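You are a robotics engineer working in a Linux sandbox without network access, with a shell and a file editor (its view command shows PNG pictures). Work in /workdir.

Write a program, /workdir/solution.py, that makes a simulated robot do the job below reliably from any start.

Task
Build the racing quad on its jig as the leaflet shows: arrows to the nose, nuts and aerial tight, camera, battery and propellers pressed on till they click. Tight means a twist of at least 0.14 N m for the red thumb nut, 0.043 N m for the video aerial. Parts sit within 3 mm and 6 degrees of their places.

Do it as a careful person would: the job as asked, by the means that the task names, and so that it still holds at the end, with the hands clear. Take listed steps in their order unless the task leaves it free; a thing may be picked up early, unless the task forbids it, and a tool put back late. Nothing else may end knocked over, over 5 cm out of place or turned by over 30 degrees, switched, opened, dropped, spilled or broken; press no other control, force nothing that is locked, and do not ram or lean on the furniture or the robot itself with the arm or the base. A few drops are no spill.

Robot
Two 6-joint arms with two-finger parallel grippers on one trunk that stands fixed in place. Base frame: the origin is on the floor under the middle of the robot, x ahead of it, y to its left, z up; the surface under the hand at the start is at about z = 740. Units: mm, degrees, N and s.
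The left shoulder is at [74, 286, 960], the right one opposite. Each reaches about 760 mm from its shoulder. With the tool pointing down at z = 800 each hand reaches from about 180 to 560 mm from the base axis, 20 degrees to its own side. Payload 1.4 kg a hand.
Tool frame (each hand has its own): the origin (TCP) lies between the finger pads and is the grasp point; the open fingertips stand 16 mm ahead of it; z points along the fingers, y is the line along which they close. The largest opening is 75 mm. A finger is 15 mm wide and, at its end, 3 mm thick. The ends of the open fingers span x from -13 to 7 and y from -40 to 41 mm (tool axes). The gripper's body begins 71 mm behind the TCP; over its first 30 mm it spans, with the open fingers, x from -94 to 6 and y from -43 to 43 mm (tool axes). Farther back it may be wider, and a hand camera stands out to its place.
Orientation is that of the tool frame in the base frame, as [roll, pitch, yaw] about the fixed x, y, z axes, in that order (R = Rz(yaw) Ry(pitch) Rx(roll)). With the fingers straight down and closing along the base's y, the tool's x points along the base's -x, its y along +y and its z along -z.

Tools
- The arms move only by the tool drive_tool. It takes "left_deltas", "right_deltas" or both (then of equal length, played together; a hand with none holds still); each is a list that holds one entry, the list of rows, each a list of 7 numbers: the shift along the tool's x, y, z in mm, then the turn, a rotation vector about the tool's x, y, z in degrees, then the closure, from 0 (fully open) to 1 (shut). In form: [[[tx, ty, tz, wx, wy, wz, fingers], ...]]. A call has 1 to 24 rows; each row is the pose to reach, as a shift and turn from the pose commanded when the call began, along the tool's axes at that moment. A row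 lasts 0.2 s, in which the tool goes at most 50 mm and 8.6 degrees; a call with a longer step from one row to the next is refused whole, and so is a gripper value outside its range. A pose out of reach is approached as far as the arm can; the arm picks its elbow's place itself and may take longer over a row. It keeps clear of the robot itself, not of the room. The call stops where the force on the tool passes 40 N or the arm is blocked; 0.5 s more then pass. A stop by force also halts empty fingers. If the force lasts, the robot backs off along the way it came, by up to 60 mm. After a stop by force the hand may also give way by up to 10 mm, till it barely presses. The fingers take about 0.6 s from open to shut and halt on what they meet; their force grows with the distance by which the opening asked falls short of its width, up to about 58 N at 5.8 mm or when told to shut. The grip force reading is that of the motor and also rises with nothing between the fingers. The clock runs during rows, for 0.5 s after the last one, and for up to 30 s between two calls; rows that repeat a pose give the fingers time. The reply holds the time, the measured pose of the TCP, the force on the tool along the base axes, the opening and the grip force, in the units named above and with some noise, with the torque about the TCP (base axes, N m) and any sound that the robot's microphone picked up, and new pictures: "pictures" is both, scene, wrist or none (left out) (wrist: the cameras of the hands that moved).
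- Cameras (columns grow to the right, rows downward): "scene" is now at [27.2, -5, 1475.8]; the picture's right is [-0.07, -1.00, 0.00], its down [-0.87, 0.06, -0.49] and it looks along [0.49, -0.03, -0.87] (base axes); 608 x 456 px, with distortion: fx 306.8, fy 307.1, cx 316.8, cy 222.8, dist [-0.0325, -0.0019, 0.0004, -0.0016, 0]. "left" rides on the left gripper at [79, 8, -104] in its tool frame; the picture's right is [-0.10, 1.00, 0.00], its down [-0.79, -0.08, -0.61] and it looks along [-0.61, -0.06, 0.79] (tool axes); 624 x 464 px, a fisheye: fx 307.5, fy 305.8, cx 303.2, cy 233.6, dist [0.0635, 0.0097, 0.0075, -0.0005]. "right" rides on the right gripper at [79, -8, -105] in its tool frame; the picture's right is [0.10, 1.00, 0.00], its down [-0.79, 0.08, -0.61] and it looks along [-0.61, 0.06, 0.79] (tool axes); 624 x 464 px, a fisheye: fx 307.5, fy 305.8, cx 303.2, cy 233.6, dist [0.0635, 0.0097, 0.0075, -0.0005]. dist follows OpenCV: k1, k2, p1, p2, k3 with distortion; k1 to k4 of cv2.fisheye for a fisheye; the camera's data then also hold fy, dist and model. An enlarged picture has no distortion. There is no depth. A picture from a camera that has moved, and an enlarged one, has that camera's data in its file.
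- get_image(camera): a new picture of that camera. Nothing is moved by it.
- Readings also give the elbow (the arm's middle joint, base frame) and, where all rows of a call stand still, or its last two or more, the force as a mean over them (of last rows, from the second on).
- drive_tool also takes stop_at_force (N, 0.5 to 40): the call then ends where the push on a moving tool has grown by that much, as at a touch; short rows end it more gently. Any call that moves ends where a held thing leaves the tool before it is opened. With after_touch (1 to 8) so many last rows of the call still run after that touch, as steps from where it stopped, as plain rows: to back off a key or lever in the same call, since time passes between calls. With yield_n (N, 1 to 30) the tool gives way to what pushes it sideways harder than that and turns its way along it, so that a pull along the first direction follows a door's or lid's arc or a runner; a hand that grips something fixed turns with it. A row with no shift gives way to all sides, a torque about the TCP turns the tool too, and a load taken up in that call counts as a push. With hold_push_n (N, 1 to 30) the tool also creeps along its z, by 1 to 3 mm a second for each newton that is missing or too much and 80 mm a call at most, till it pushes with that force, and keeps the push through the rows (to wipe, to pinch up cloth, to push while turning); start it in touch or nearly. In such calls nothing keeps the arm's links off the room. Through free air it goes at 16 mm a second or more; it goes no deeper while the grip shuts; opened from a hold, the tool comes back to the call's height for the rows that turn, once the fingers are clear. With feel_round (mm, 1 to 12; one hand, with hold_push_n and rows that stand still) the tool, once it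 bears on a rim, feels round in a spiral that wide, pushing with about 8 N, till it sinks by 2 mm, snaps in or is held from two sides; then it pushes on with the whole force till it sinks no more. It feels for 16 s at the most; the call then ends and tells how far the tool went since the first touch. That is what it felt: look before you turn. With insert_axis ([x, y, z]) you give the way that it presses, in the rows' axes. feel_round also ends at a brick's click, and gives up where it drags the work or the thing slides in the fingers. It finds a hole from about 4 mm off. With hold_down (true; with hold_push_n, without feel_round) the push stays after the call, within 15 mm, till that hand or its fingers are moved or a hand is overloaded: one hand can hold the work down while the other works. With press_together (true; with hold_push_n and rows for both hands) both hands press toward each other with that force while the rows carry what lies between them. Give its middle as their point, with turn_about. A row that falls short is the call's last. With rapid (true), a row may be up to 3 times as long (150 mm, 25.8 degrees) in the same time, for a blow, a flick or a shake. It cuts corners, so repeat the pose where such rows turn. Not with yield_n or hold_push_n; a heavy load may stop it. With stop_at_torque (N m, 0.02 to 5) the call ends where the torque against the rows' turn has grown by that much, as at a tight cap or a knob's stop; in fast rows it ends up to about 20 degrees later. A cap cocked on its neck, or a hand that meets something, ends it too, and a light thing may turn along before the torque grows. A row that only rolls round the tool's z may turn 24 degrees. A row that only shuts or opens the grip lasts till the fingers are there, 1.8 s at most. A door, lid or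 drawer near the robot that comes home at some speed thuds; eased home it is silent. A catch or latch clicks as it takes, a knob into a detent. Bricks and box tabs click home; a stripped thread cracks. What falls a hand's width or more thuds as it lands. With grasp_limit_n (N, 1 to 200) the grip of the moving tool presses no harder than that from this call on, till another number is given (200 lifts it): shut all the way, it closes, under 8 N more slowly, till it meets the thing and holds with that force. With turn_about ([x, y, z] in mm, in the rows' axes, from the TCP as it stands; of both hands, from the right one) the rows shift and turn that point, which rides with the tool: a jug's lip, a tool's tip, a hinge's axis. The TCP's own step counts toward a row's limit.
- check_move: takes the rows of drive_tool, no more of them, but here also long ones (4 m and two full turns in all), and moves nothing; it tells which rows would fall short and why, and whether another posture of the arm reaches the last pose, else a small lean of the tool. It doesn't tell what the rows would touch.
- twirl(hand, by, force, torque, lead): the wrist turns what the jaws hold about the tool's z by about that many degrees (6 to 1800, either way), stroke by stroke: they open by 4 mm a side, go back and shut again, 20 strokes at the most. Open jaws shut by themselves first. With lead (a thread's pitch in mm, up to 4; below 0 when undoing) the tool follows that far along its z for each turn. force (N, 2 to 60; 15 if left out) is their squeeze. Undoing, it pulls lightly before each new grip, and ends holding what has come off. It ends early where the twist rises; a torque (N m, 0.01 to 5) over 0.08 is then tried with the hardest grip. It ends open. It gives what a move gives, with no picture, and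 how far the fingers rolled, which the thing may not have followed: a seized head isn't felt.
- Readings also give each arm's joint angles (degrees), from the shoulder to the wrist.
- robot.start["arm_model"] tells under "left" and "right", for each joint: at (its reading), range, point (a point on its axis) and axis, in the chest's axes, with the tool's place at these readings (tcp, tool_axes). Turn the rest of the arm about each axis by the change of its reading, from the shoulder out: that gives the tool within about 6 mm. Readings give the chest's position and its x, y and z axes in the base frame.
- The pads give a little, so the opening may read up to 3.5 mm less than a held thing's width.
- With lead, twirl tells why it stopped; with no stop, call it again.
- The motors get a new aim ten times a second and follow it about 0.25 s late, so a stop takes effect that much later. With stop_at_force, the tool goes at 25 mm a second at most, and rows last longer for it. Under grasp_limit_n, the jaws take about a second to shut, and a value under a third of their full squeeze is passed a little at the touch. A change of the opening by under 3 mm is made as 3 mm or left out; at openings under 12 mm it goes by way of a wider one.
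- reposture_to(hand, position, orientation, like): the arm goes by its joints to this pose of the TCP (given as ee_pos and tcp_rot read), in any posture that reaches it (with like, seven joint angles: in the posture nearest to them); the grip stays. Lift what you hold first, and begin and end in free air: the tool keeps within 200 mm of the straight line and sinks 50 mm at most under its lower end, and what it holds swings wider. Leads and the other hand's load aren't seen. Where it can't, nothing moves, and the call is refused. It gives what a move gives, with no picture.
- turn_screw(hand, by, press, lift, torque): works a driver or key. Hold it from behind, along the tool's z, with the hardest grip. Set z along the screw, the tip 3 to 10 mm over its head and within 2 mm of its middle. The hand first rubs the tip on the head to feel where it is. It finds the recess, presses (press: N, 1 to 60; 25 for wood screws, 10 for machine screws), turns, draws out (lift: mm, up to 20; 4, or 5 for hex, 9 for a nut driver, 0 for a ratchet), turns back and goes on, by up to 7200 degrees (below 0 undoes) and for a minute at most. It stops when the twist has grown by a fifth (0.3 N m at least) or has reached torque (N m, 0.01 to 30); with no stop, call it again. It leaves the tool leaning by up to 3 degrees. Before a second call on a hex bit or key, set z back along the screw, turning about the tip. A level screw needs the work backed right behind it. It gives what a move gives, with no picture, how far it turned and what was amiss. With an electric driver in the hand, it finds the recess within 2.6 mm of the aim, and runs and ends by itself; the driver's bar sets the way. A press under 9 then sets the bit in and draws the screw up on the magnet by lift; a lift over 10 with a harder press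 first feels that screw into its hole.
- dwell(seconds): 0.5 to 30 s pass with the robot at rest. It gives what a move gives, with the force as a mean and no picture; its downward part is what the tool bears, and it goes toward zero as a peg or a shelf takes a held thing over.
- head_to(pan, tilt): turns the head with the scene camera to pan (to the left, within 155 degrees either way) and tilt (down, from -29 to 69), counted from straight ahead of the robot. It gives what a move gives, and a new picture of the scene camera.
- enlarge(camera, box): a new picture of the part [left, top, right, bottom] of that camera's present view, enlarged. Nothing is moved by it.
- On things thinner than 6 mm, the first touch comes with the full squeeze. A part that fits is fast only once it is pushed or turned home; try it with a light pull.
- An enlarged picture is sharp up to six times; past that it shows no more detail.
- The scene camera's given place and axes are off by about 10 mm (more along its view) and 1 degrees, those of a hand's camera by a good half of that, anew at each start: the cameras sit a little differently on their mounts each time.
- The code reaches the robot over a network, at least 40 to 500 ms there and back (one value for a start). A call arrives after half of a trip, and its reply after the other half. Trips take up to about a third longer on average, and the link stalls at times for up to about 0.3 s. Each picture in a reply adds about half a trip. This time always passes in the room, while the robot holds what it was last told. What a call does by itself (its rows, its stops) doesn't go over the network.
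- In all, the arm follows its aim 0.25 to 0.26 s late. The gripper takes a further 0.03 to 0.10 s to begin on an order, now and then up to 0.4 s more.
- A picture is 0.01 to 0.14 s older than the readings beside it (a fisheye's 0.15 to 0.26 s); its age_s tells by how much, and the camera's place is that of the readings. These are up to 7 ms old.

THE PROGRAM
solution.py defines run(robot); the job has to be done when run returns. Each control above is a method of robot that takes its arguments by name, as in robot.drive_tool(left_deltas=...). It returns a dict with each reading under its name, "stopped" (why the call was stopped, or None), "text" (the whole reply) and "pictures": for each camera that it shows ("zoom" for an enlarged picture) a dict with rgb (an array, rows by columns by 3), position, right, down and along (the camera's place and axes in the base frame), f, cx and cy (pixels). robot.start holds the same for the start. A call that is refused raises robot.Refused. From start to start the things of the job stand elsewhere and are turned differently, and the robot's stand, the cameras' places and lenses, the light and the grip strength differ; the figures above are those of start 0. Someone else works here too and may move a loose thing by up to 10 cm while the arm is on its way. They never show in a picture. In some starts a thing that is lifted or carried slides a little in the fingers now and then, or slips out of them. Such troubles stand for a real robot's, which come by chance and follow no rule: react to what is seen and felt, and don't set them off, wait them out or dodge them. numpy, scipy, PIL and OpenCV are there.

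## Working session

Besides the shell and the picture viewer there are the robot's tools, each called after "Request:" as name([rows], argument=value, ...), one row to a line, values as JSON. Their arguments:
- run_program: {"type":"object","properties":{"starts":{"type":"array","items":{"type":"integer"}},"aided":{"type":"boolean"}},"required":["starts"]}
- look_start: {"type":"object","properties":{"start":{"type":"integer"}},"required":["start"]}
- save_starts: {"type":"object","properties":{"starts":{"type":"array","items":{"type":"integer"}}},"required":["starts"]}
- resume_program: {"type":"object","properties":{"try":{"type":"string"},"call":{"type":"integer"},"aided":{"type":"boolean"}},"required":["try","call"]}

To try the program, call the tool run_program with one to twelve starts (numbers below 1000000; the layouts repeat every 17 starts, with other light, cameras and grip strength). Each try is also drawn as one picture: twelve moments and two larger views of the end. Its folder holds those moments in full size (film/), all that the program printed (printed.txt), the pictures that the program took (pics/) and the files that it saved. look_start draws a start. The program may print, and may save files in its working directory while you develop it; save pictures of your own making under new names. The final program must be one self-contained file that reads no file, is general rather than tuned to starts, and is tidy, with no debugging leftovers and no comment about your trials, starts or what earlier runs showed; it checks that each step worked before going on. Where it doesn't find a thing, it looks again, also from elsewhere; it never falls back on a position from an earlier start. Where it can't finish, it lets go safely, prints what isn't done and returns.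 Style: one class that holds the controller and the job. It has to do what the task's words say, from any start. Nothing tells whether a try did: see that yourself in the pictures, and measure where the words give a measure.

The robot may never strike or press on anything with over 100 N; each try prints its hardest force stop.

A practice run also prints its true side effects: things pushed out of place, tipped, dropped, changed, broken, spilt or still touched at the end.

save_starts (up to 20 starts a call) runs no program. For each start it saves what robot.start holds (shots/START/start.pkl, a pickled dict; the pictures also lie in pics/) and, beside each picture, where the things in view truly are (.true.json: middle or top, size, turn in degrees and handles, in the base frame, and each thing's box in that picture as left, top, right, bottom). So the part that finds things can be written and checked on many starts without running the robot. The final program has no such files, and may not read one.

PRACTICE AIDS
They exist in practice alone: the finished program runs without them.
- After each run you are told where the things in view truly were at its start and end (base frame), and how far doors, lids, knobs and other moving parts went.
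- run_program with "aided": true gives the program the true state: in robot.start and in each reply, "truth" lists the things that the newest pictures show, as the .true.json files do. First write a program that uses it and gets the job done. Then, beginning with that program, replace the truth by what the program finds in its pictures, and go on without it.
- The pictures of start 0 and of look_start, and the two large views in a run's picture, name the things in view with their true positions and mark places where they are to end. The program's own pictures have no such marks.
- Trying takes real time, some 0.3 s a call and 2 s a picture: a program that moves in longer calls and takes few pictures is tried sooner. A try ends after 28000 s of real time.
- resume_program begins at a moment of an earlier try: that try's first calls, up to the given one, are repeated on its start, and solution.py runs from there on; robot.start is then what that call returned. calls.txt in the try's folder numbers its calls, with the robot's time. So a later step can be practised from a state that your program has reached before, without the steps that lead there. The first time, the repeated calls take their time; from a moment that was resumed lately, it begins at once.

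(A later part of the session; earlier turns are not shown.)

```bash
cd /workdir && ls && ls src dev && wc -l src/*.py && cat src/a_geometry.py src/b_solids.py
```

```text
dev
mont.py
pics
runs
shots
solution.py
src
src_v
start0
v
dev:
ba.py
ba9.pkl
ba9b.pkl
ba9c.pkl
bake.py
e1.py
e2.py
e3.py
e4.py
kin.py
lib.py
ortho.py
par.json
scenes.pkl
t1.py
t10.py
t11.py
t12.py
t13.py
t2.py
t3.py
t4.py
t5.py
t6.py
t7.py
t8.py
t9.py

src:
a_geometry.py
b_solids.py
c_parts.py
c_robot.py
d_vision.py
e_arm.py
f_finding.py
   84 src/a_geometry.py
  162 src/b_solids.py
  125 src/c_parts.py
   13 src/c_robot.py
  227 src/d_vision.py
  114 src/e_arm.py
  217 src/f_finding.py
  942 total
"""Builds the racing quad on its jig.

Every part is known as a small solid model.  The head camera finds the parts; the hand
cameras fit the models to the edges in their pictures, which tells where a part lies, how
it sits in the fingers and where its seat is.  The same fits keep correcting the arms'
readings.  Lengths are in mm, angles in degrees, poses are 4 x 4 matrices.
"""
from types import SimpleNamespace as Record

import cv2
import numpy as np
from scipy.spatial import ConvexHull
from scipy.spatial.transform import Rotation

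cv2.setNumThreads(1)

# ---------------------------------------------------------------- poses

UP = np.array([0.0, 0.0, 1.0])
TABLE_Z = 740.0


def turn(axes, degrees):
    return Rotation.from_euler(axes, degrees, degrees=True).as_matrix()


def pose(position=(0, 0, 0), rotation=np.eye(3)):
    T = np.eye(4)
    T[:3, :3], T[:3, 3] = rotation, position
    return T


def flat(x, y, z, yaw=0.0):
    return pose((x, y, z), turn("z", yaw))


def inverse(T):
    return pose(-T[:3, :3].T @ T[:3, 3], T[:3, :3].T)


def carry(T, points):
    return np.asarray(points, float) @ T[:3, :3].T + T[:3, 3]


def shifted(T, shift):
    return pose(shift) @ T


def raised(T, height):
    return shifted(T, (0, 0, height))


def step_of(T):
    """A pose as six numbers: its shift and its rotation vector."""
    return np.r_[T[:3, 3], Rotation.from_matrix(T[:3, :3]).as_rotvec(degrees=True)]


def pose_of(step):
    return pose(step[:3], Rotation.from_rotvec(step[3:], degrees=True).as_matrix())


def yaw_of(T):
    return np.degrees(np.arctan2(T[1, 0], T[0, 0]))


def tilt_of(T):
    return np.degrees(np.arccos(np.clip(T[2, 2], -1, 1)))


def wrap(angle, period=360.0):
    return (angle + period / 2) % period - period / 2


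def norm(v):
    return np.linalg.norm(v, axis=-1)


def unit(v):
    return v / np.maximum(norm(v), 1e-9)[..., None]


def dot(a, b):
    return (a * b).sum(-1)


# ---------------------------------------------------------------- solid models
# A shape is a set of convex solids, pierced by upright holes.  Its edges are kept as rows of
# (centre, tangent, outward direction, radius of the rounding, reach of the rounding, side).


def edge_rows(points, tangent, normal_a, normal_b, bevel):
    points, tangent, normal_a, normal_b = np.broadcast_arrays(points, tangent, normal_a, normal_b)
    outward = unit(normal_a + normal_b)
    reach = dot(outward, normal_a)[:, None]
    centre = points - outward * bevel / reach
    return np.hstack([centre, tangent, outward, 0 * reach + bevel, reach, 0 * reach])


def along(a, b, spacing=1.5):
    count = max(1, round(norm(b - a) / spacing + 0.013))
    return a + (b - a) * ((np.arange(count) + 0.5) / count)[:, None]


def rim(x, y, radius, z, slope_a, slope_b, bevel=0.0):
    """A round edge between two faces whose normals are given as (outward, upward)."""
    count = max(12, round(4 * radius + 0.013))
    angle = np.arange(count) * 2 * np.pi / count
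    out = np.c_[np.cos(angle), np.sin(angle), 0 * angle]
    return edge_rows(out * radius + (x, y, z), np.cross(UP, out), out * slope_a[0] + UP * slope_a[1],
                     out * slope_b[0] + UP * slope_b[1], bevel)


def solid(corners, colour, edges):
    hull = ConvexHull(corners)
    faces = hull.equations[np.unique(hull.equations.round(4) + 0.0, axis=0, return_index=True)[1]]
    return Record(corners=np.asarray(corners, float), faces=faces, colour=colour, edges=edges)


def slab(outline, z0, z1, colour, bevel=0.0):
    """A convex outline, given anticlockwise, drawn up from z0 to z1."""
    foot = np.c_[outline, np.full(len(outline), z0)]
    top = foot + UP * (z1 - z0)
    tangents = unit(np.roll(foot, -1, 0) - foot)
    normals = np.cross(tangents, UP)
    edges = []
    for i in range(len(foot)):
        j = (i + 1) % len(foot)
        edges.append(edge_rows(along(top[i], top[j]), tangents[i], normals[i], UP, bevel))
        if z1 - z0 > 0.5:
            edges.append(edge_rows(along(foot[i], foot[j]), tangents[i], normals[i], -UP, bevel))
            edges.append(edge_rows(along(foot[j], top[j]), UP, normals[i], normals[j], bevel))
    return solid(np.vstack([foot, top]), colour, np.vstack(edges))


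def box(x0, x1, y0, y1, z0, z1, colour, bevel=0.0):
    return slab([(x0, y0), (x1, y0), (x1, y1), (x0, y1)], z0, z1, colour, bevel)


def rounded(half_x, half_y, radius):
    """The outline of a rectangle with round corners."""
    angles = np.radians([(quarter + t) * 90 for quarter in range(4) for t in (0, 0.25, 0.5, 0.75, 1)])
    signs = np.repeat([(1, 1), (-1, 1), (-1, -1), (1, -1)], 5, 0)
    return signs * (half_x - radius, half_y - radius) + radius * np.c_[np.cos(angles), np.sin(angles)]


def lathed(x, y, profile, colour, bevel=0.0):
    """A convex round body on an upright axis; the profile lists (radius, z) from below."""
    profile = np.array(profile, float)
    runs = unit(np.diff(profile, axis=0))
    slopes = [(0, -1), *np.c_[runs[:, 1], -runs[:, 0]], (0, 1)]
    edges = [rim(x, y, r, z, slopes[i], slopes[i + 1], bevel) for i, (r, z) in enumerate(profile)]
    for a, b in zip(profile, profile[1:]):
        edges += [[(x, y, z, 0, 0, 1, 0, 0, 0, r, 1, side) for r, z in along(a, b) for side in (-1, 1)]]
    sides = 16 if len(profile) < 3 else 12
    angle = np.arange(sides) * 2 * np.pi / sides
    corners = [(x + 1.01 * r * np.cos(a), y + 1.01 * r * np.sin(a), z) for r, z in profile for a in angle]
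    return solid(corners, colour, np.vstack(edges))


def disc(x, y, radius, z0, z1, colour, bevel=0.0):
    return lathed(x, y, [(radius, z0), (radius, z1)], colour, bevel)


def faceted(corners, colour, bevel=0.0):
    """The convex hull of some corners."""
    hull, edges = ConvexHull(corners), []
    for i, triangle in enumerate(hull.simplices):
        for k, j in enumerate(hull.neighbors[i]):
            normal_a, normal_b = hull.equations[[i, j], :3]
            if j > i and normal_a @ normal_b < 0.97:
                a, b = hull.points[np.delete(triangle, k)]
                edges.append(edge_rows(along(a, b, 1.0), unit(b - a), normal_a, normal_b, bevel))
    return solid(corners, colour, np.vstack(edges))


def moved(piece, T):
    edges = piece.edges.copy()
    edges[:, :3] = carry(T, edges[:, :3])
    edges[:, 3:6], edges[:, 6:9] = edges[:, 3:6] @ T[:3, :3].T, edges[:, 6:9] @ T[:3, :3].T
    return solid(carry(T, piece.corners), piece.colour, edges)


def arrow(x0, x1, x2, y, half_shaft, half_head, z, colour):
    """A printed arrow that points along x."""
    return [box(x0, x1, y - half_shaft, y + half_shaft, z - 0.3, z + 0.05, colour),
            slab([(x1, y - half_head), (x2, y), (x1, y + half_head)], z - 0.3, z + 0.05, colour)]


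def shape(solids, holes=()):
    """Joins solids; a hole is (x, y, radius, foot z, top z)."""
    faces = np.tile([0, 0, 0, -1.0], (len(solids), max(len(s.faces) for s in solids), 1))
    for k, s in enumerate(solids):
        faces[k, :len(s.faces)] = s.faces
    edges = [s.edges for s in solids]
    for x, y, radius, z0, z1 in holes:
        edges += [rim(x, y, radius, z1, (-1, 0), (0, 1)), rim(x, y, radius, z0, (-1, 0), (0, -1))]
    middles = np.array([(s.corners.min(0) + s.corners.max(0)) / 2 for s in solids])
    radii = np.array([norm(s.corners - m).max() for s, m in zip(solids, middles)])
    corners = np.vstack([s.corners for s in solids])
    middle = (corners.min(0) + corners.max(0)) / 2
    return Record(solids=solids, faces=faces, colours=np.array([s.colour for s in solids], float), holes=holes,
                  edges=np.vstack(edges), middles=middles, radii=radii, corners=corners, middle=middle,
                  radius=norm(corners - middle).max())


def cast(form, eye, rays):
    """How far each ray from the eye goes till it meets the shape, and the colour and normal there."""
    depth, colour, normal = np.full(len(rays), np.inf), np.zeros((len(rays), 3)), np.zeros((len(rays), 3))
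    offsets = form.middles - eye
    ray, piece = np.nonzero(dot(offsets, offsets) - (rays @ offsets.T) ** 2 < form.radii ** 2)
    if not len(ray):
        return depth, colour, normal
    faces, ways = form.faces[piece], rays[ray]
    rate = np.einsum("nkj,nj->nk", faces[..., :3], ways)
    rate[rate == 0] = 1e-12
    crossing = -(form.faces[..., :3] @ eye + form.faces[..., 3])[piece] / rate
    entries = np.where(rate < 0, crossing, -np.inf)
    face = entries.argmax(1)
    enter, leave = entries.max(1), np.where(rate > 0, crossing, np.inf).min(1)
    normals = faces[np.arange(len(ray)), face, :3]
    for x, y, radius, _, _ in form.holes:
        start = eye[:2] - (x, y)
        inside = norm(start + ways[:, :2] * np.maximum(enter, 0)[:, None]) < radius
        a, b = dot(ways[inside, :2], ways[inside, :2]) + 1e-12, ways[inside, :2] @ start
        enter[inside] = (np.sqrt(np.maximum(b * b - a * (start @ start - radius ** 2), 0)) - b) / a
        normals[inside] = -UP
    hits = np.nonzero((enter < leave) & (enter > 0))[0]
    hits = hits[np.argsort(-enter[hits])]
    depth[ray[hits]], colour[ray[hits]], normal[ray[hits]] = enter[hits], form.colours[piece[hits]], normals[hits]
    return depth, colour, normal


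def edge_points(form, eye):
    """Where the shape's edges show from the eye: points, tangents, and which of them are outlines."""
    centre, tangent, outward = form.edges[:, :3], form.edges[:, 3:6], form.edges[:, 6:9]
    radius, reach, side = form.edges[:, 9:].T
    sight = unit(centre - eye)
    across = unit(np.cross(tangent, sight))
    lean = dot(across, outward)
    across *= np.where(side != 0, side, np.sign(lean))[:, None]
    outline = (side != 0) | (np.abs(lean) > reach)
    points = centre + radius[:, None] * np.where(outline[:, None], across, outward)
    usable = (outline | (dot(outward, sight) < 0)) & (np.abs(dot(tangent, sight)) < 0.97)
    return Record(points=points, tangent=tangent, across=across, outline=outline, usable=usable,
                  bevel=np.where(side != 0, 0, radius), bulge=np.abs(side) * np.sqrt(2 * radius / (1.02 - dot(tangent, sight) ** 2)))
```

```bash
cd /workdir && cat src/c_parts.py src/c_robot.py
```

```text
# ---------------------------------------------------------------- the kit
# Each part's frame has its origin on its underside, z up, and x towards the nose (an arm's: towards its motor).

TABLE_BLUE, WOOD, GREY, BLACK = (130, 168, 198), (182, 170, 136), (104, 111, 123), (28, 30, 33)
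ORANGE, RED, BLUE, YELLOW = (190, 96, 40), (150, 30, 30), (30, 72, 155), (170, 138, 30)
GREEN, PURPLE, TEAL, BRASS = (48, 127, 58), (86, 45, 148), (26, 125, 132), (180, 128, 30)
WHITE, SILVER, STEEL, DARK_STEEL = (195, 202, 207), (225, 228, 235), (172, 180, 192), (75, 80, 88)
SLATE = (88, 112, 142)
CORNERS = ((1, 1), (-1, 1), (-1, -1), (1, -1))
STACK, STUD, SOCKET, MOTOR = 15.25, 52.0, -78.0, 83.1


def jig_shape():
    return shape([
        box(-95, 95, -95, 95, 0, 6, WOOD, 0.5),
        box(-86, 86, -14, 14, 6, 22, GREY, 0.5),
        *[disc(74 * i, 74 * j, 11, 6, 24.5, GREY, 0.3) for i, j in CORNERS],
        *[lathed(38 * i, 8, [(2, 22), (2, 25.9), (0.9, 30.4)], GREY) for i in (-1, 1)],
        *arrow(8, 25, 42, -70, 4.4, 12.3, 6, ORANGE)])


def bottom_plate_shape():
    wing = [(34, 18), (31.8, 27.8), (30.2, 30.4), (27.5, 31)]
    wing += [(-x, y) for x, y in wing[::-1]]
    c0, c1, cw, ch, wall = 64.6, 89.6, 12.8, 16.2, 2.9
    x0, x1, x2, x3, e0, e1 = -88, -70, 75, 91, 12, 14
    return shape([
        slab([(x0, -e0), (x1, -19), (x2, -19), (x3, -e1), (x3, e1), (x2, 19), (x1, 19), (x0, e0)], 0, 2.5, BLACK),
        slab(wing + [(-x, -y) for x, y in wing], 0, 2.5, BLACK),
        *[lathed(STACK * i, STACK * j, [(1.5, 2.5), (1.5, 38.5), (0.65, 43.1)], DARK_STEEL) for i, j in CORNERS],
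        *[lathed(25.5 * i, 25.5 * j, [(2, 2.5), (2, 7.9), (0.8, 11.6)], DARK_STEEL) for i, j in CORNERS],
        *[disc(STUD * i, 0, 2.5, 2.5, 44.5, DARK_STEEL) for i in (-1, 1)],
        *[lathed(STUD * i, 0, [(2.5, 44.5), (2.5, 55.3), (1.5, 56.8)], STEEL) for i in (-1, 1)],
        box(SOCKET - 8, SOCKET + 8, -9, 9, 2.5, 14.5, (135, 137, 138), 1.2),
        lathed(SOCKET, 0, [(3, 14.5), (3, 22.1), (2, 23.6)], BRASS),
        box(c0, c1, cw - wall, cw, 2.5, ch, ORANGE, 0.3), box(c0, c1, -cw, wall - cw, 2.5, ch, ORANGE, 0.3),
        box(c0, c0 + wall, wall - cw, cw - wall, 2.5, ch, ORANGE, 0.3),
        box(c1 - wall, c1, wall - cw, cw - wall, 2.5, 8.3, ORANGE, 0.3)],
        [(38 * i, 8, 2.4, 0, 2.5) for i in (-1, 1)])


def arm_shape(colour):
    return shape([
        box(-7, MOTOR - 10, -7, 7, 0, 5, colour, 0.3),
        disc(MOTOR, 0, 13.7, 0, 5, colour, 0.3),
        disc(MOTOR, 0, 11, 5, 8.5, DARK_STEEL),
        disc(MOTOR, 0, 12.5, 8.5, 10.6, STEEL), disc(MOTOR, 0, 12.5, 10.6, 16, colour),
        lathed(MOTOR, 0, [(12.5, 16), (12.5, 19.1), (11.9, 20)], STEEL),
        lathed(MOTOR, 0, [(2.4, 20), (2.4, 27.4), (1, 30)], (140, 144, 150)),
        box(19, 26, -4, 4, 5, 6.4, BLACK, 0.3),
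        box(26, MOTOR - 10, -2.3, 2.3, 5, 6.8, BLACK, 0.6)],
        [(0, 0, 1.7, 0, 5), (14.45, 0, 2.2, 0, 5)])


def board_shape(colour, ink):
    h, z0, z1, top = 18.2, 2.5, 4.1, 11.5
    return shape([
        slab(rounded(h, h, 3), z0, z1, colour),
        box(-10.6, 10.6, -10.2, 10.2, z1, top, colour, 0.5),
        *[disc(STACK * i, STACK * j, 3.55, 0, 12, BLACK, 0.3) for i, j in CORNERS],
        box(-17.2, -12.3, -6, 6, z1, 6.8, WHITE, 0.3), box(12.3, 17.2, -6, 6, z1, 6.8, BLACK, 0.3),
        *arrow(-8.6, 0, 8.7, 0, 2.3, 6.3, top, ink)],
        [(STACK * i, STACK * j, 1.9, 0, 12) for i, j in CORNERS])


def top_plate_shape():
    return shape([
        slab(rounded(63, 19, 8), 0, 2, BLACK),
        *[box(-22, 22, *sorted((16 * i, 19 * i)), 2, 11, ORANGE, 0.5) for i in (-1, 1)],
        *[box(*sorted((30.5 * i, 33.5 * i)), -9, 9, 2, 7, ORANGE, 0.5) for i in (-1, 1)]],
        [(STUD * i, 0, 3, 0, 2) for i in (-1, 1)])


def sleeve_shape():
    return shape([disc(0, 0, 6, 0, 42, SILVER, 0.5)], [(0, 0, 2.7, 0, 42)])


def nut_shape():
    return shape([disc(0, 0, 7.1, 0, 4.1, BLACK), disc(0, 0, 9.7, 4.1, 14, RED, 0.3)], [(0, 0, 2.8, 0, 14)])


def aerial_shape():
    z0, z1 = 11.5, 50.7
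    return shape([disc(0, 0, 6, 0, z0, BRASS, 0.5), disc(0, 0, 2.7, z0, z1, BLACK),
                  lathed(0, 0, [(8.9, z1), (8.9, 66.6), (7.1, 68.6)], TEAL)])


def camera_shape():
    lens = moved(disc(0, 0, 5.9, 9.6, 18.2, BLACK, 0.5), pose((0, 0, 18.1), turn("y", 90)))
    return shape([box(-9.6, 9.6, -9.6, 9.6, 0, 26.3, WHITE, 1.2), lens])


def battery_shape():
    l, w, z = 29.9, 15.5, 26
    return shape([box(-l, l, -w, w, 0, z, SLATE, 1.8), box(1.5 - l, l - 1.5, -10.9, -6.4, z - 0.3, z + 0.05, WHITE)])


def propeller_shape(colour, twist):
    stations = [(6, 3.2, 2.6), (14.9, 5.9, 2.9), (25.5, 6.9, 2.6),
                (39.4, 5.6, 1.6), (51.1, 1.3, 0.3)]
    blade = faceted([(x, w * i, 4.7 + h * i * twist + k) for x, w, h in stations for i in (-1, 1) for k in (-0.2, 0.2)], colour)
    return shape([disc(0, 0, 7, 0, 10, colour, 0.4), blade, moved(blade, flat(0, 0, 0, 180))], [(0, 0, 2.5, 0, 10)])


def tray_shape():
    return shape([box(-70, 70, -75, 75, 0, 4, WOOD, 0.5), *[box(x - 3.4, x + 3.4, -70, 70, 4, 14, WOOD, 0.5) for x in (-46.6, 46.6)]])


def rack_shape():
    return shape([box(-75, 75, -16, 16, 0, 6, WOOD, 0.5)])


def leaflet_shape():
    return shape([moved(box(0, 3, -205, 205, 0, 285, WHITE), pose(rotation=turn("y", 20)))])


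def make_forms():
    return {"jig": jig_shape(), "bottom plate": bottom_plate_shape(), "top plate": top_plate_shape(),
            "green arm": arm_shape(GREEN), "purple arm": arm_shape(PURPLE),
            "red board": board_shape(RED, WHITE), "blue board": board_shape(BLUE, WHITE),
            "yellow board": board_shape(YELLOW, BLACK), "sleeve": sleeve_shape(), "nut": nut_shape(),
            "aerial": aerial_shape(), "camera": camera_shape(), "battery": battery_shape(),
            "green propeller": propeller_shape(GREEN, 1), "purple propeller": propeller_shape(PURPLE, -1),
            "tray": tray_shape(), "rack": rack_shape(), "leaflet": leaflet_shape()}


# ---------------------------------------------------------------- the robot

def hand_shape(opening):
    """The fingers and their rail in the tool frame; a station is (z, back x, inner y, thickness in front and behind)."""
    stations = [(16, -6.2, 0, 2.7, 2.2), (-9.3, -27.1, 0.2, 7.1, 7.1),
                (-40, -56, 2.5, 19.4, 17.7), (-56, -90, 3, 24, 24)]
    rings = [[(6, inner, z), (6, front, z), (x, back, z), (x, inner, z)] for z, x, inner, front, back in stations]
    form = shape([faceted((np.array(a + b) + (0, opening / 2, 0)) * (1, side, 1), BLACK, 0.8)
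                  for a, b in zip(rings, rings[1:]) for side in (1, -1)] + [box(-90, 0, -43, 43, -80, -57, BLACK)])
    form.edges = form.edges[form.edges[:, 2] > -33]
    return form
```

```bash
cd /workdir && cat src/d_vision.py src/e_arm.py
```

```text
# ---------------------------------------------------------------- fitting models to pictures
# A body is a shape with a pose T, and what is believed of that pose: a mean (prior) and a
# covariance (spread) of the six-number step from it.  A view is a picture whose camera is such a body.

OPPONENT = np.array([[0.3, 0.3, 0.3], [0.707, -0.707, 0], [0.408, 0.408, -0.816]])


def spread_of(xy, z, tilt, yaw):
    return np.diag(np.square([xy, xy, z, tilt, tilt, yaw]))


def level_spread(T, xy, z, tilt, yaw):
    """A spread along the room's axes, for a pose T in any attitude."""
    axes = np.kron(np.eye(2), T[:3, :3])
    return axes.T @ spread_of(xy, z, tilt, yaw) @ axes


def body(name, form, T, spread=None):
    return Record(name=name, form=form, T=T, prior=T, spread=spread, score=0.0, seen=0)


def settle(thing, T, spread):
    thing.T, thing.prior, thing.spread = T, T, spread


def tone(rgb):
    """Colours as brightness and two hues, in which a change of light is only an offset."""
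    return (np.log(np.asarray(rgb, np.float32) + 10) @ OPPONENT.T).astype(np.float32)


def camera_pose(picture):
    return pose(picture["position"], np.array([picture["right"], picture["down"], picture["along"]]).T)


def make_view(picture, T=None, spread=None):
    rgb = picture["rgb"].astype(np.float32)
    view = body("view", None, camera_pose(picture) if T is None else T, spread)
    view.f, view.centre, view.size = picture["f"], np.array([picture["cx"], picture["cy"]]), np.array(rgb.shape[1::-1])
    view.rgb, view.tones = cv2.GaussianBlur(rgb, (0, 0), 0.6), tone(cv2.GaussianBlur(rgb, (0, 0), 1.0))
    return view


def pixels(view, points):
    local = carry(inverse(view.T), points)
    return view.centre + view.f * local[..., :2] / np.maximum(local[..., 2:], 1e-3)


def sight_lines(view, uv):
    xy = (np.asarray(uv, float) - view.centre) / view.f
    return unit(np.concatenate([xy, np.ones_like(xy[..., :1])], -1)) @ view.T[:3, :3].T


def on_plane(view, uv, z):
    rays = sight_lines(view, uv)
    return view.T[:3, 3] + rays * (z - view.T[2, 3]) / np.minimum(rays[..., 2:], -1e-3)


def in_frame(view, uv, margin=0):
    return ((uv >= margin) & (uv <= view.size - 1 - margin)).all(-1)


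def reach_for(view, thing, length):
    """So many mm at the thing, as a reach in pixels."""
    return int(np.clip(length * view.f / norm(thing.T[:3, 3] - view.T[:3, 3]), 5, 40))


def read_pixels(image, uv):
    uv = uv.astype(np.float32)
    grid = uv.reshape(len(uv), -1, 2)
    found = cv2.remap(image, grid, None, cv2.INTER_LINEAR, borderMode=cv2.BORDER_REPLICATE)
    return found.reshape(*uv.shape[:-1], *image.shape[2:])


def trace(scene, eye, rays):
    """What the rays meet among the bodies or on the table: depth, shaded colour and which body."""
    depth = (TABLE_Z - eye[2]) / np.minimum(rays[:, 2], -1e-3)
    colour, owner = np.tile(np.array(TABLE_BLUE, float), (len(rays), 1)), np.full(len(rays), -1)
    for k, thing in enumerate(scene):
        back = inverse(thing.T)
        local_eye, local_rays = carry(back, eye), rays @ back[:3, :3].T
        offset = thing.form.middle - local_eye
        near = np.nonzero(offset @ offset - (local_rays @ offset) ** 2 < thing.form.radius ** 2)[0]
        if len(near):
            d, c, n = cast(thing.form, local_eye, local_rays[near])
            first = (d < depth[near]) | (np.isfinite(d) & (owner[near] < 0))
            shade = 0.58 + 0.42 * (n[first] @ thing.T[2, :3]).clip(-0.6, 1)
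            depth[near[first]], colour[near[first]], owner[near[first]] = d[first], c[first] * shade[:, None], k
    return depth, colour, owner


def visible_edges(view, thing, scene, most=400):
    """Samples of the body's edges that should show in the view, with the tones on their two sides."""
    eye = view.T[:3, 3]
    edge = edge_points(thing.form, carry(inverse(thing.T), eye))
    index = np.nonzero(edge.usable & in_frame(view, pixels(view, carry(thing.T, edge.points)), 4))[0]
    if len(index) > 3 * most:
        index = index[np.linspace(0, len(index) - 1, 3 * most).astype(int)]
    points, across = carry(thing.T, edge.points[index]), edge.across[index] @ thing.T[:3, :3].T
    distance = norm(points - eye)
    gap = np.maximum(1.5 * distance / view.f, 0.35 + 0.45 * edge.bevel[index])
    sides = np.vstack([points - across * gap[:, None], points + across * gap[:, None]])
    scene = [thing] + [other for other in scene if other is not thing]
    depth, colour, owner = trace(scene, eye, unit(sides - eye))
    depth, tones, owner = depth.reshape(2, -1) - distance, tone(colour).reshape(2, -1, 3), owner.reshape(2, -1)
    slack = 4 * gap + 0.5 + edge.bulge[index] * np.sqrt(gap)
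    at_edge = (owner == 0) & (np.abs(depth) < slack)
    keep = np.where(edge.outline[index], at_edge[0] & (depth[1] > -4 * gap - 0.5), at_edge[0] & at_edge[1])
    keep &= norm(tones[1] - tones[0]) > 0.16
    keep = np.nonzero(keep)[0]
    if len(keep) > most:
        keep = keep[np.linspace(0, len(keep) - 1, most).astype(int)]
    index, points = index[keep], points[keep]
    uv = pixels(view, points)
    tangent = unit(pixels(view, points + 0.1 * edge.tangent[index] @ thing.T[:3, :3].T) - uv)
    normal = tangent[:, ::-1] * (1, -1)
    normal *= np.sign(dot(normal, pixels(view, points + 0.1 * across[keep]) - uv))[:, None]
    return Record(view=view, thing=thing, index=index, points=edge.points[index], normal=normal,
                  inner=tones[0, keep], outer=tones[1, keep], outline=edge.outline[index])


def likeness(seen, expected):
    """From 0 to 1: how well steps of tone across an edge agree with the expected ones; shading may add to these."""
    shading = np.clip(seen[..., :1] - expected[..., :1], -v('sh',0.35), v('sh',0.35))
    expected = expected + shading * np.float32([1, 0, 0])
    square = np.maximum(dot(expected, expected), v('sq',0.04))
    share = dot(seen, expected) / square
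    miss = np.sqrt(np.maximum(dot(seen, seen) / square - share ** 2, 0))
    return np.clip(np.minimum(1.6 * share, 1) - 0.9 * miss / np.maximum(share, 0.6), 0, 1)


def find_edges(samples, reach):
    """Looks across each sampled edge, up to reach pixels either way, for its place in the picture."""
    view, normal = samples.view, samples.normal
    uv = pixels(view, carry(samples.thing.T, samples.points))
    offsets = np.arange(-reach - 3, reach + 4)
    line = uv[:, None] + offsets[:, None] * normal[:, None]
    beside = 1.2 * normal[:, None, ::-1] * (1, -1)
    tones = read_pixels(view.tones, line)
    rgb = sum(read_pixels(view.rgb, line + k * beside) for k in (-1, 0, 1)) / 3
    match = likeness(tones[:, 4:] - tones[:, :-4], (samples.outer - samples.inner)[:, None])[:, 1:-1]
    slope = norm(rgb[:, 2:] - rgb[:, :-2])[:, 1:-1]
    before, here, after = slope[:, :-2], slope[:, 1:-1], slope[:, 2:]
    peak = (here >= before) & (here > after)
    merit = match * peak * (0.5 + 0.5 * here / (here.max(1, keepdims=True) + 1e-6))
    best = (merit * (1 - 0.5 * (offsets[3:-3] / (reach + 1)) ** 2)).argmax(1)
    pick = np.arange(len(uv)), best
    fine = 0.5 * (before - after)[pick] / np.minimum((before + after - 2 * here)[pick], -1e-6)
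    samples.found = uv + normal * (offsets[3:-3][best] + fine.clip(-0.5, 0.5))[:, None]
    samples.match = match[pick] * peak[pick] * in_frame(view, samples.found, 2)
    samples.weight = samples.match * np.minimum(here[pick] / 20, 1) * np.where(samples.outline, 1, 0.5)


def misses(samples):
    """How far, in pixels, the found edges lie from the model's, and how that changes with the
    steps of the body and of the camera."""
    view, thing, normal = samples.view, samples.thing, samples.normal
    relative = inverse(view.T) @ thing.T
    local = carry(relative, samples.points)
    xy = local[:, :2] / local[:, 2:]
    pull = np.c_[normal, -dot(normal, xy)] * view.f / local[:, 2:]
    pull_body = pull @ relative[:3, :3]
    return (dot(samples.found - view.centre - view.f * xy, normal),
            np.c_[pull_body, np.radians(np.cross(samples.points, pull_body))],
            -np.c_[pull, np.radians(np.cross(local, pull))])


def fit(views, things, scene, reach=12, most=400):
    """Moves the things and cameras that have a spread till the models lie on the pictures' edges.
    Each gets its remaining covariance as .doubt; each thing gets the share of its edges that
    were found as .score and their number as .seen."""
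    free = [b for b in (*views, *things) if b.spread is not None]
    slot = {id(b): np.arange(6 * k, 6 * k + 6) for k, b in enumerate(free)}
    reaches = [r for r in (40, 24, 14, 8) if r < reach] + [5, 3, 3]
    for k, reach in enumerate([int(reach)] + reaches):
        if k in (0, len(reaches) - 2):
            sets = [visible_edges(view, thing, scene, most) for view in views for thing in things]
            sets = [s for s in sets if len(s.points) > 3]
        for samples in sets:
            find_edges(samples, reach)
        for softness in (0.8 * reach, 0.45 * reach, 0.25 * reach):
            H, g = np.zeros((6 * len(free),) * 2), np.zeros(6 * len(free))
            for b in free:
                info = np.linalg.inv(b.spread)
                H[np.ix_(slot[id(b)], slot[id(b)])] = info
                g[slot[id(b)]] = -info @ step_of(inverse(b.prior) @ b.T)
            for samples in sets:
                miss, by_body, by_camera = misses(samples)
                weight = samples.weight / (1 + (miss / softness) ** 2) ** 2 / (0.5 + softness) ** 2
                movers = [(b, J) for b, J in ((samples.thing, by_body), (samples.view, by_camera)) if id(b) in slot]
                if movers:
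                    where, J = np.concatenate([slot[id(b)] for b, _ in movers]), np.hstack([J for _, J in movers])
                    H[np.ix_(where, where)] += J.T @ (J * weight[:, None])
                    g[where] += J.T @ (miss * weight)
            steps = np.linalg.solve(H, g)
            for b in free:
                b.T = b.T @ pose_of(steps[slot[id(b)]])
    doubt = np.linalg.inv(H)
    for b in free:
        b.doubt = doubt[np.ix_(slot[id(b)], slot[id(b)])]
    for thing in things:
        mine = [s for s in sets if s.thing is thing]
        hits = np.concatenate([(s.match > 0.25) & (np.abs(misses(s)[0]) < 1.5) for s in mine] or [[]])
        thing.score, thing.seen = (hits.mean() if len(hits) else 0.0), int(hits.sum())
    return sets


def best_shift(sets, reach, stride):
    """The shift in the picture that lays the sampled edges best on it, and how well they then agree."""
    view = sets[0].view
    uv = np.vstack([pixels(view, carry(s.thing.T, s.points)) for s in sets])
    normal, expected = np.vstack([s.normal for s in sets]), np.vstack([s.outer - s.inner for s in sets])
    keep = np.linspace(0, len(uv) - 1, min(len(uv), 160)).astype(int)
    span = np.arange(-(reach // stride), reach // stride + 1) * stride
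    shifts = np.stack(np.meshgrid(span, span), -1).reshape(-1, 2)
    places, gap = uv[keep, None] + shifts, normal[keep, None] * (1.2 + 0.6 * stride)
    steps = read_pixels(view.tones, places + gap) - read_pixels(view.tones, places - gap)
    agreement = likeness(steps, expected[keep, None]).mean(0)
    return shifts[agreement.argmax()], agreement.max()


def swing(view, point, shift):
    """The turn about the camera that moves a point by a shift in the picture."""
    uv = pixels(view, point)
    axis = np.cross(sight_lines(view, uv), sight_lines(view, uv + shift))
    return pose(view.T[:3, 3]) @ pose(rotation=Rotation.from_rotvec(axis).as_matrix()) @ pose(-view.T[:3, 3])



# ---------------------------------------------------------------- an arm's joints and their errors
# A posture is (bearing, shoulder, elbow, wrist, side lean, roll); these functions take stacks of them too.

SIDES = {"left": 1, "right": -1}
UPPER_ARM, FOREARM, FOREARM_KINK = 264.0, np.hypot(245, 60), np.arctan2(60, 245)
WRIST_IN_TOOL = np.array([-44.0, 0, -166.3])
LOWEST = np.array([-120, -40, 34, -80, -75, -108.0])
HIGHEST = np.array([120, 100, 152, 80, 75, 108.0])
DOWN = np.diag([-1.0, 1, -1])


def shoulder_of(side):
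    return np.array([60.0, 300.0 * SIDES[side], 960.0])


def level_axes(bearing):
    """The level directions away from the shoulder and across that."""
    out = np.stack([np.cos(bearing), np.sin(bearing), 0 * bearing], -1)
    return out, np.cross(UP, out)


def links_of(side, posture):
    """The tool's pose and the places of the elbow and the wrist."""
    bearing, shoulder, elbow, wrist, lean, roll = np.radians(np.moveaxis(posture, -1, 0))[..., None]
    out, across = level_axes(bearing[..., 0])
    elbow_at = shoulder_of(side) + 20 * out + UPPER_ARM * (np.sin(shoulder) * out + np.cos(shoulder) * UP)
    slope = shoulder + elbow - FOREARM_KINK
    wrist_at = elbow_at + FOREARM * (np.sin(slope) * out + np.cos(slope) * UP)
    pitch = np.pi - shoulder - elbow - wrist
    down, ahead = np.sin(pitch) * out - np.cos(pitch) * UP, np.cos(pitch) * out + np.sin(pitch) * UP
    beside = np.cos(lean) * across - np.sin(lean) * down
    T = np.zeros((*bearing.shape[:-1], 4, 4))
    T[..., :3, :3] = np.stack([-np.cos(roll) * ahead - np.sin(roll) * beside, np.cos(roll) * beside - np.sin(roll) * ahead,
                               np.cos(lean) * down + np.sin(lean) * across], -1)
    T[..., :3, 3], T[..., 3, 3] = wrist_at + 74 * down - T[..., :3, :3] @ WRIST_IN_TOOL, 1
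    return T, elbow_at, wrist_at


def posture_of(side, T):
    """The posture with the tool at T; out of reach, the elbow comes out straight."""
    R = T[..., :3, :3]
    point = T[..., :3, 3] + R @ WRIST_IN_TOOL - shoulder_of(side)
    bearing = np.arctan2(point[..., 1], point[..., 0])
    out, across = level_axes(bearing)
    pitch = np.arctan2(dot(R[..., 2], out), -R[..., 2, 2])
    ahead = out * np.cos(pitch)[..., None] + UP * np.sin(pitch)[..., None]
    far, high = norm(point[..., :2]) - 20 - 74 * np.sin(pitch), point[..., 2] + 74 * np.cos(pitch)
    bend = np.arccos(np.clip((far ** 2 + high ** 2 - UPPER_ARM ** 2 - FOREARM ** 2) / (2 * UPPER_ARM * FOREARM), -1, 1))
    shoulder = np.arctan2(far, high) - np.arctan2(FOREARM * np.sin(bend), UPPER_ARM + FOREARM * np.cos(bend))
    elbow = bend + FOREARM_KINK
    return np.degrees(np.stack([bearing, shoulder, elbow, np.pi - pitch - shoulder - elbow,
                                np.arcsin(np.clip(dot(R[..., 2], across), -1, 1)),
                                np.arctan2(-dot(R[..., 1], ahead), -dot(R[..., 0], ahead))], -1))


# The errors of an arm's readings, with their likely sizes: where the arm stands, the joints' zeros,
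# their sag under the arm's weight, their play near the last look, and the camera's seat.
STAND, ZEROS, SAG, PLAY, SEAT = (slice(6 * k, 6 * k + 6) for k in range(5))
ERROR_SIZES = np.array([8, 8, 4, 0.3, 0.3, 1, 1.5, 1.5, 1.5, 1.5, 1.5, 1.5, 0.2, 1, 1, 1, 1, 0.3,
                        0.2, 0.15, 0.15, 0.2, 0.25, 0.3, 0.5, 0.5, 0.5, 0.4, 0.4, 0.3])


def likeness_of_postures(a, b):
    return 0.85 * np.exp(-norm(a - b) / 40)


def joint_errors(arm, errors, posture):
    bearing, shoulder, elbow, wrist, lean, roll = np.radians(np.moveaxis(posture, -1, 0))
    forearm = np.sin(shoulder + elbow - FOREARM_KINK)
    loads = np.stack([bearing, np.sin(shoulder) + 0.6 * forearm - 1, forearm - 1, np.sin(shoulder + elbow + wrist),
                      np.sin(lean), np.sin(roll)], -1)
    near = np.minimum(likeness_of_postures(posture, arm.last_look) / 0.85, 1)[..., None]
    return errors[ZEROS] + errors[SAG] * loads + errors[PLAY] * near


def stand_error(arm, errors):
    return pose(shoulder_of(arm.side)) @ pose_of(errors[STAND]) @ pose(-shoulder_of(arm.side))


def true_tool(arm, read, errors):
    posture = posture_of(arm.side, read)
    return stand_error(arm, errors) @ links_of(arm.side, posture + joint_errors(arm, errors, posture))[0]


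def true_camera(arm, read, errors):
    return true_tool(arm, read, errors) @ pose_of(errors[SEAT]) @ arm.mount


def posture_for(arm, T):
    """The posture to command so that the tool truly gets to T."""
    posture = posture_of(arm.side, inverse(stand_error(arm, arm.errors)) @ T)
    return posture - joint_errors(arm, arm.errors, posture - joint_errors(arm, arm.errors, posture))


def expect_camera(arm, read):
    """Carries what is known of the errors over to a new look; gives the camera's likely pose and spread."""
    posture = posture_of(arm.side, read)
    kept = np.ones(len(ERROR_SIZES))
    kept[PLAY] = likeness_of_postures(posture, arm.last_look)
    arm.errors, arm.last_look = arm.errors * kept, posture
    arm.doubt = arm.doubt * np.outer(kept, kept) + np.diag((1 - kept ** 2) * ERROR_SIZES ** 2)
    T = true_camera(arm, read, arm.errors)
    nudged = arm.errors + 0.01 * np.eye(len(ERROR_SIZES))
    arm.effects = np.array([step_of(inverse(T) @ true_camera(arm, read, e)) for e in nudged]).T / 0.01
    return T, arm.effects @ arm.doubt @ arm.effects.T + spread_of(0.05, 0.05, 0.02, 0.02)


def learn_errors(arm, view):
    """Takes the fitted pose of the camera into the arm's errors."""
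    gain = arm.doubt @ arm.effects.T @ np.linalg.inv(view.spread)
    arm.errors = arm.errors + gain @ step_of(inverse(view.prior) @ view.T)
    arm.doubt = arm.doubt - gain @ (view.spread - view.doubt) @ gain.T
```

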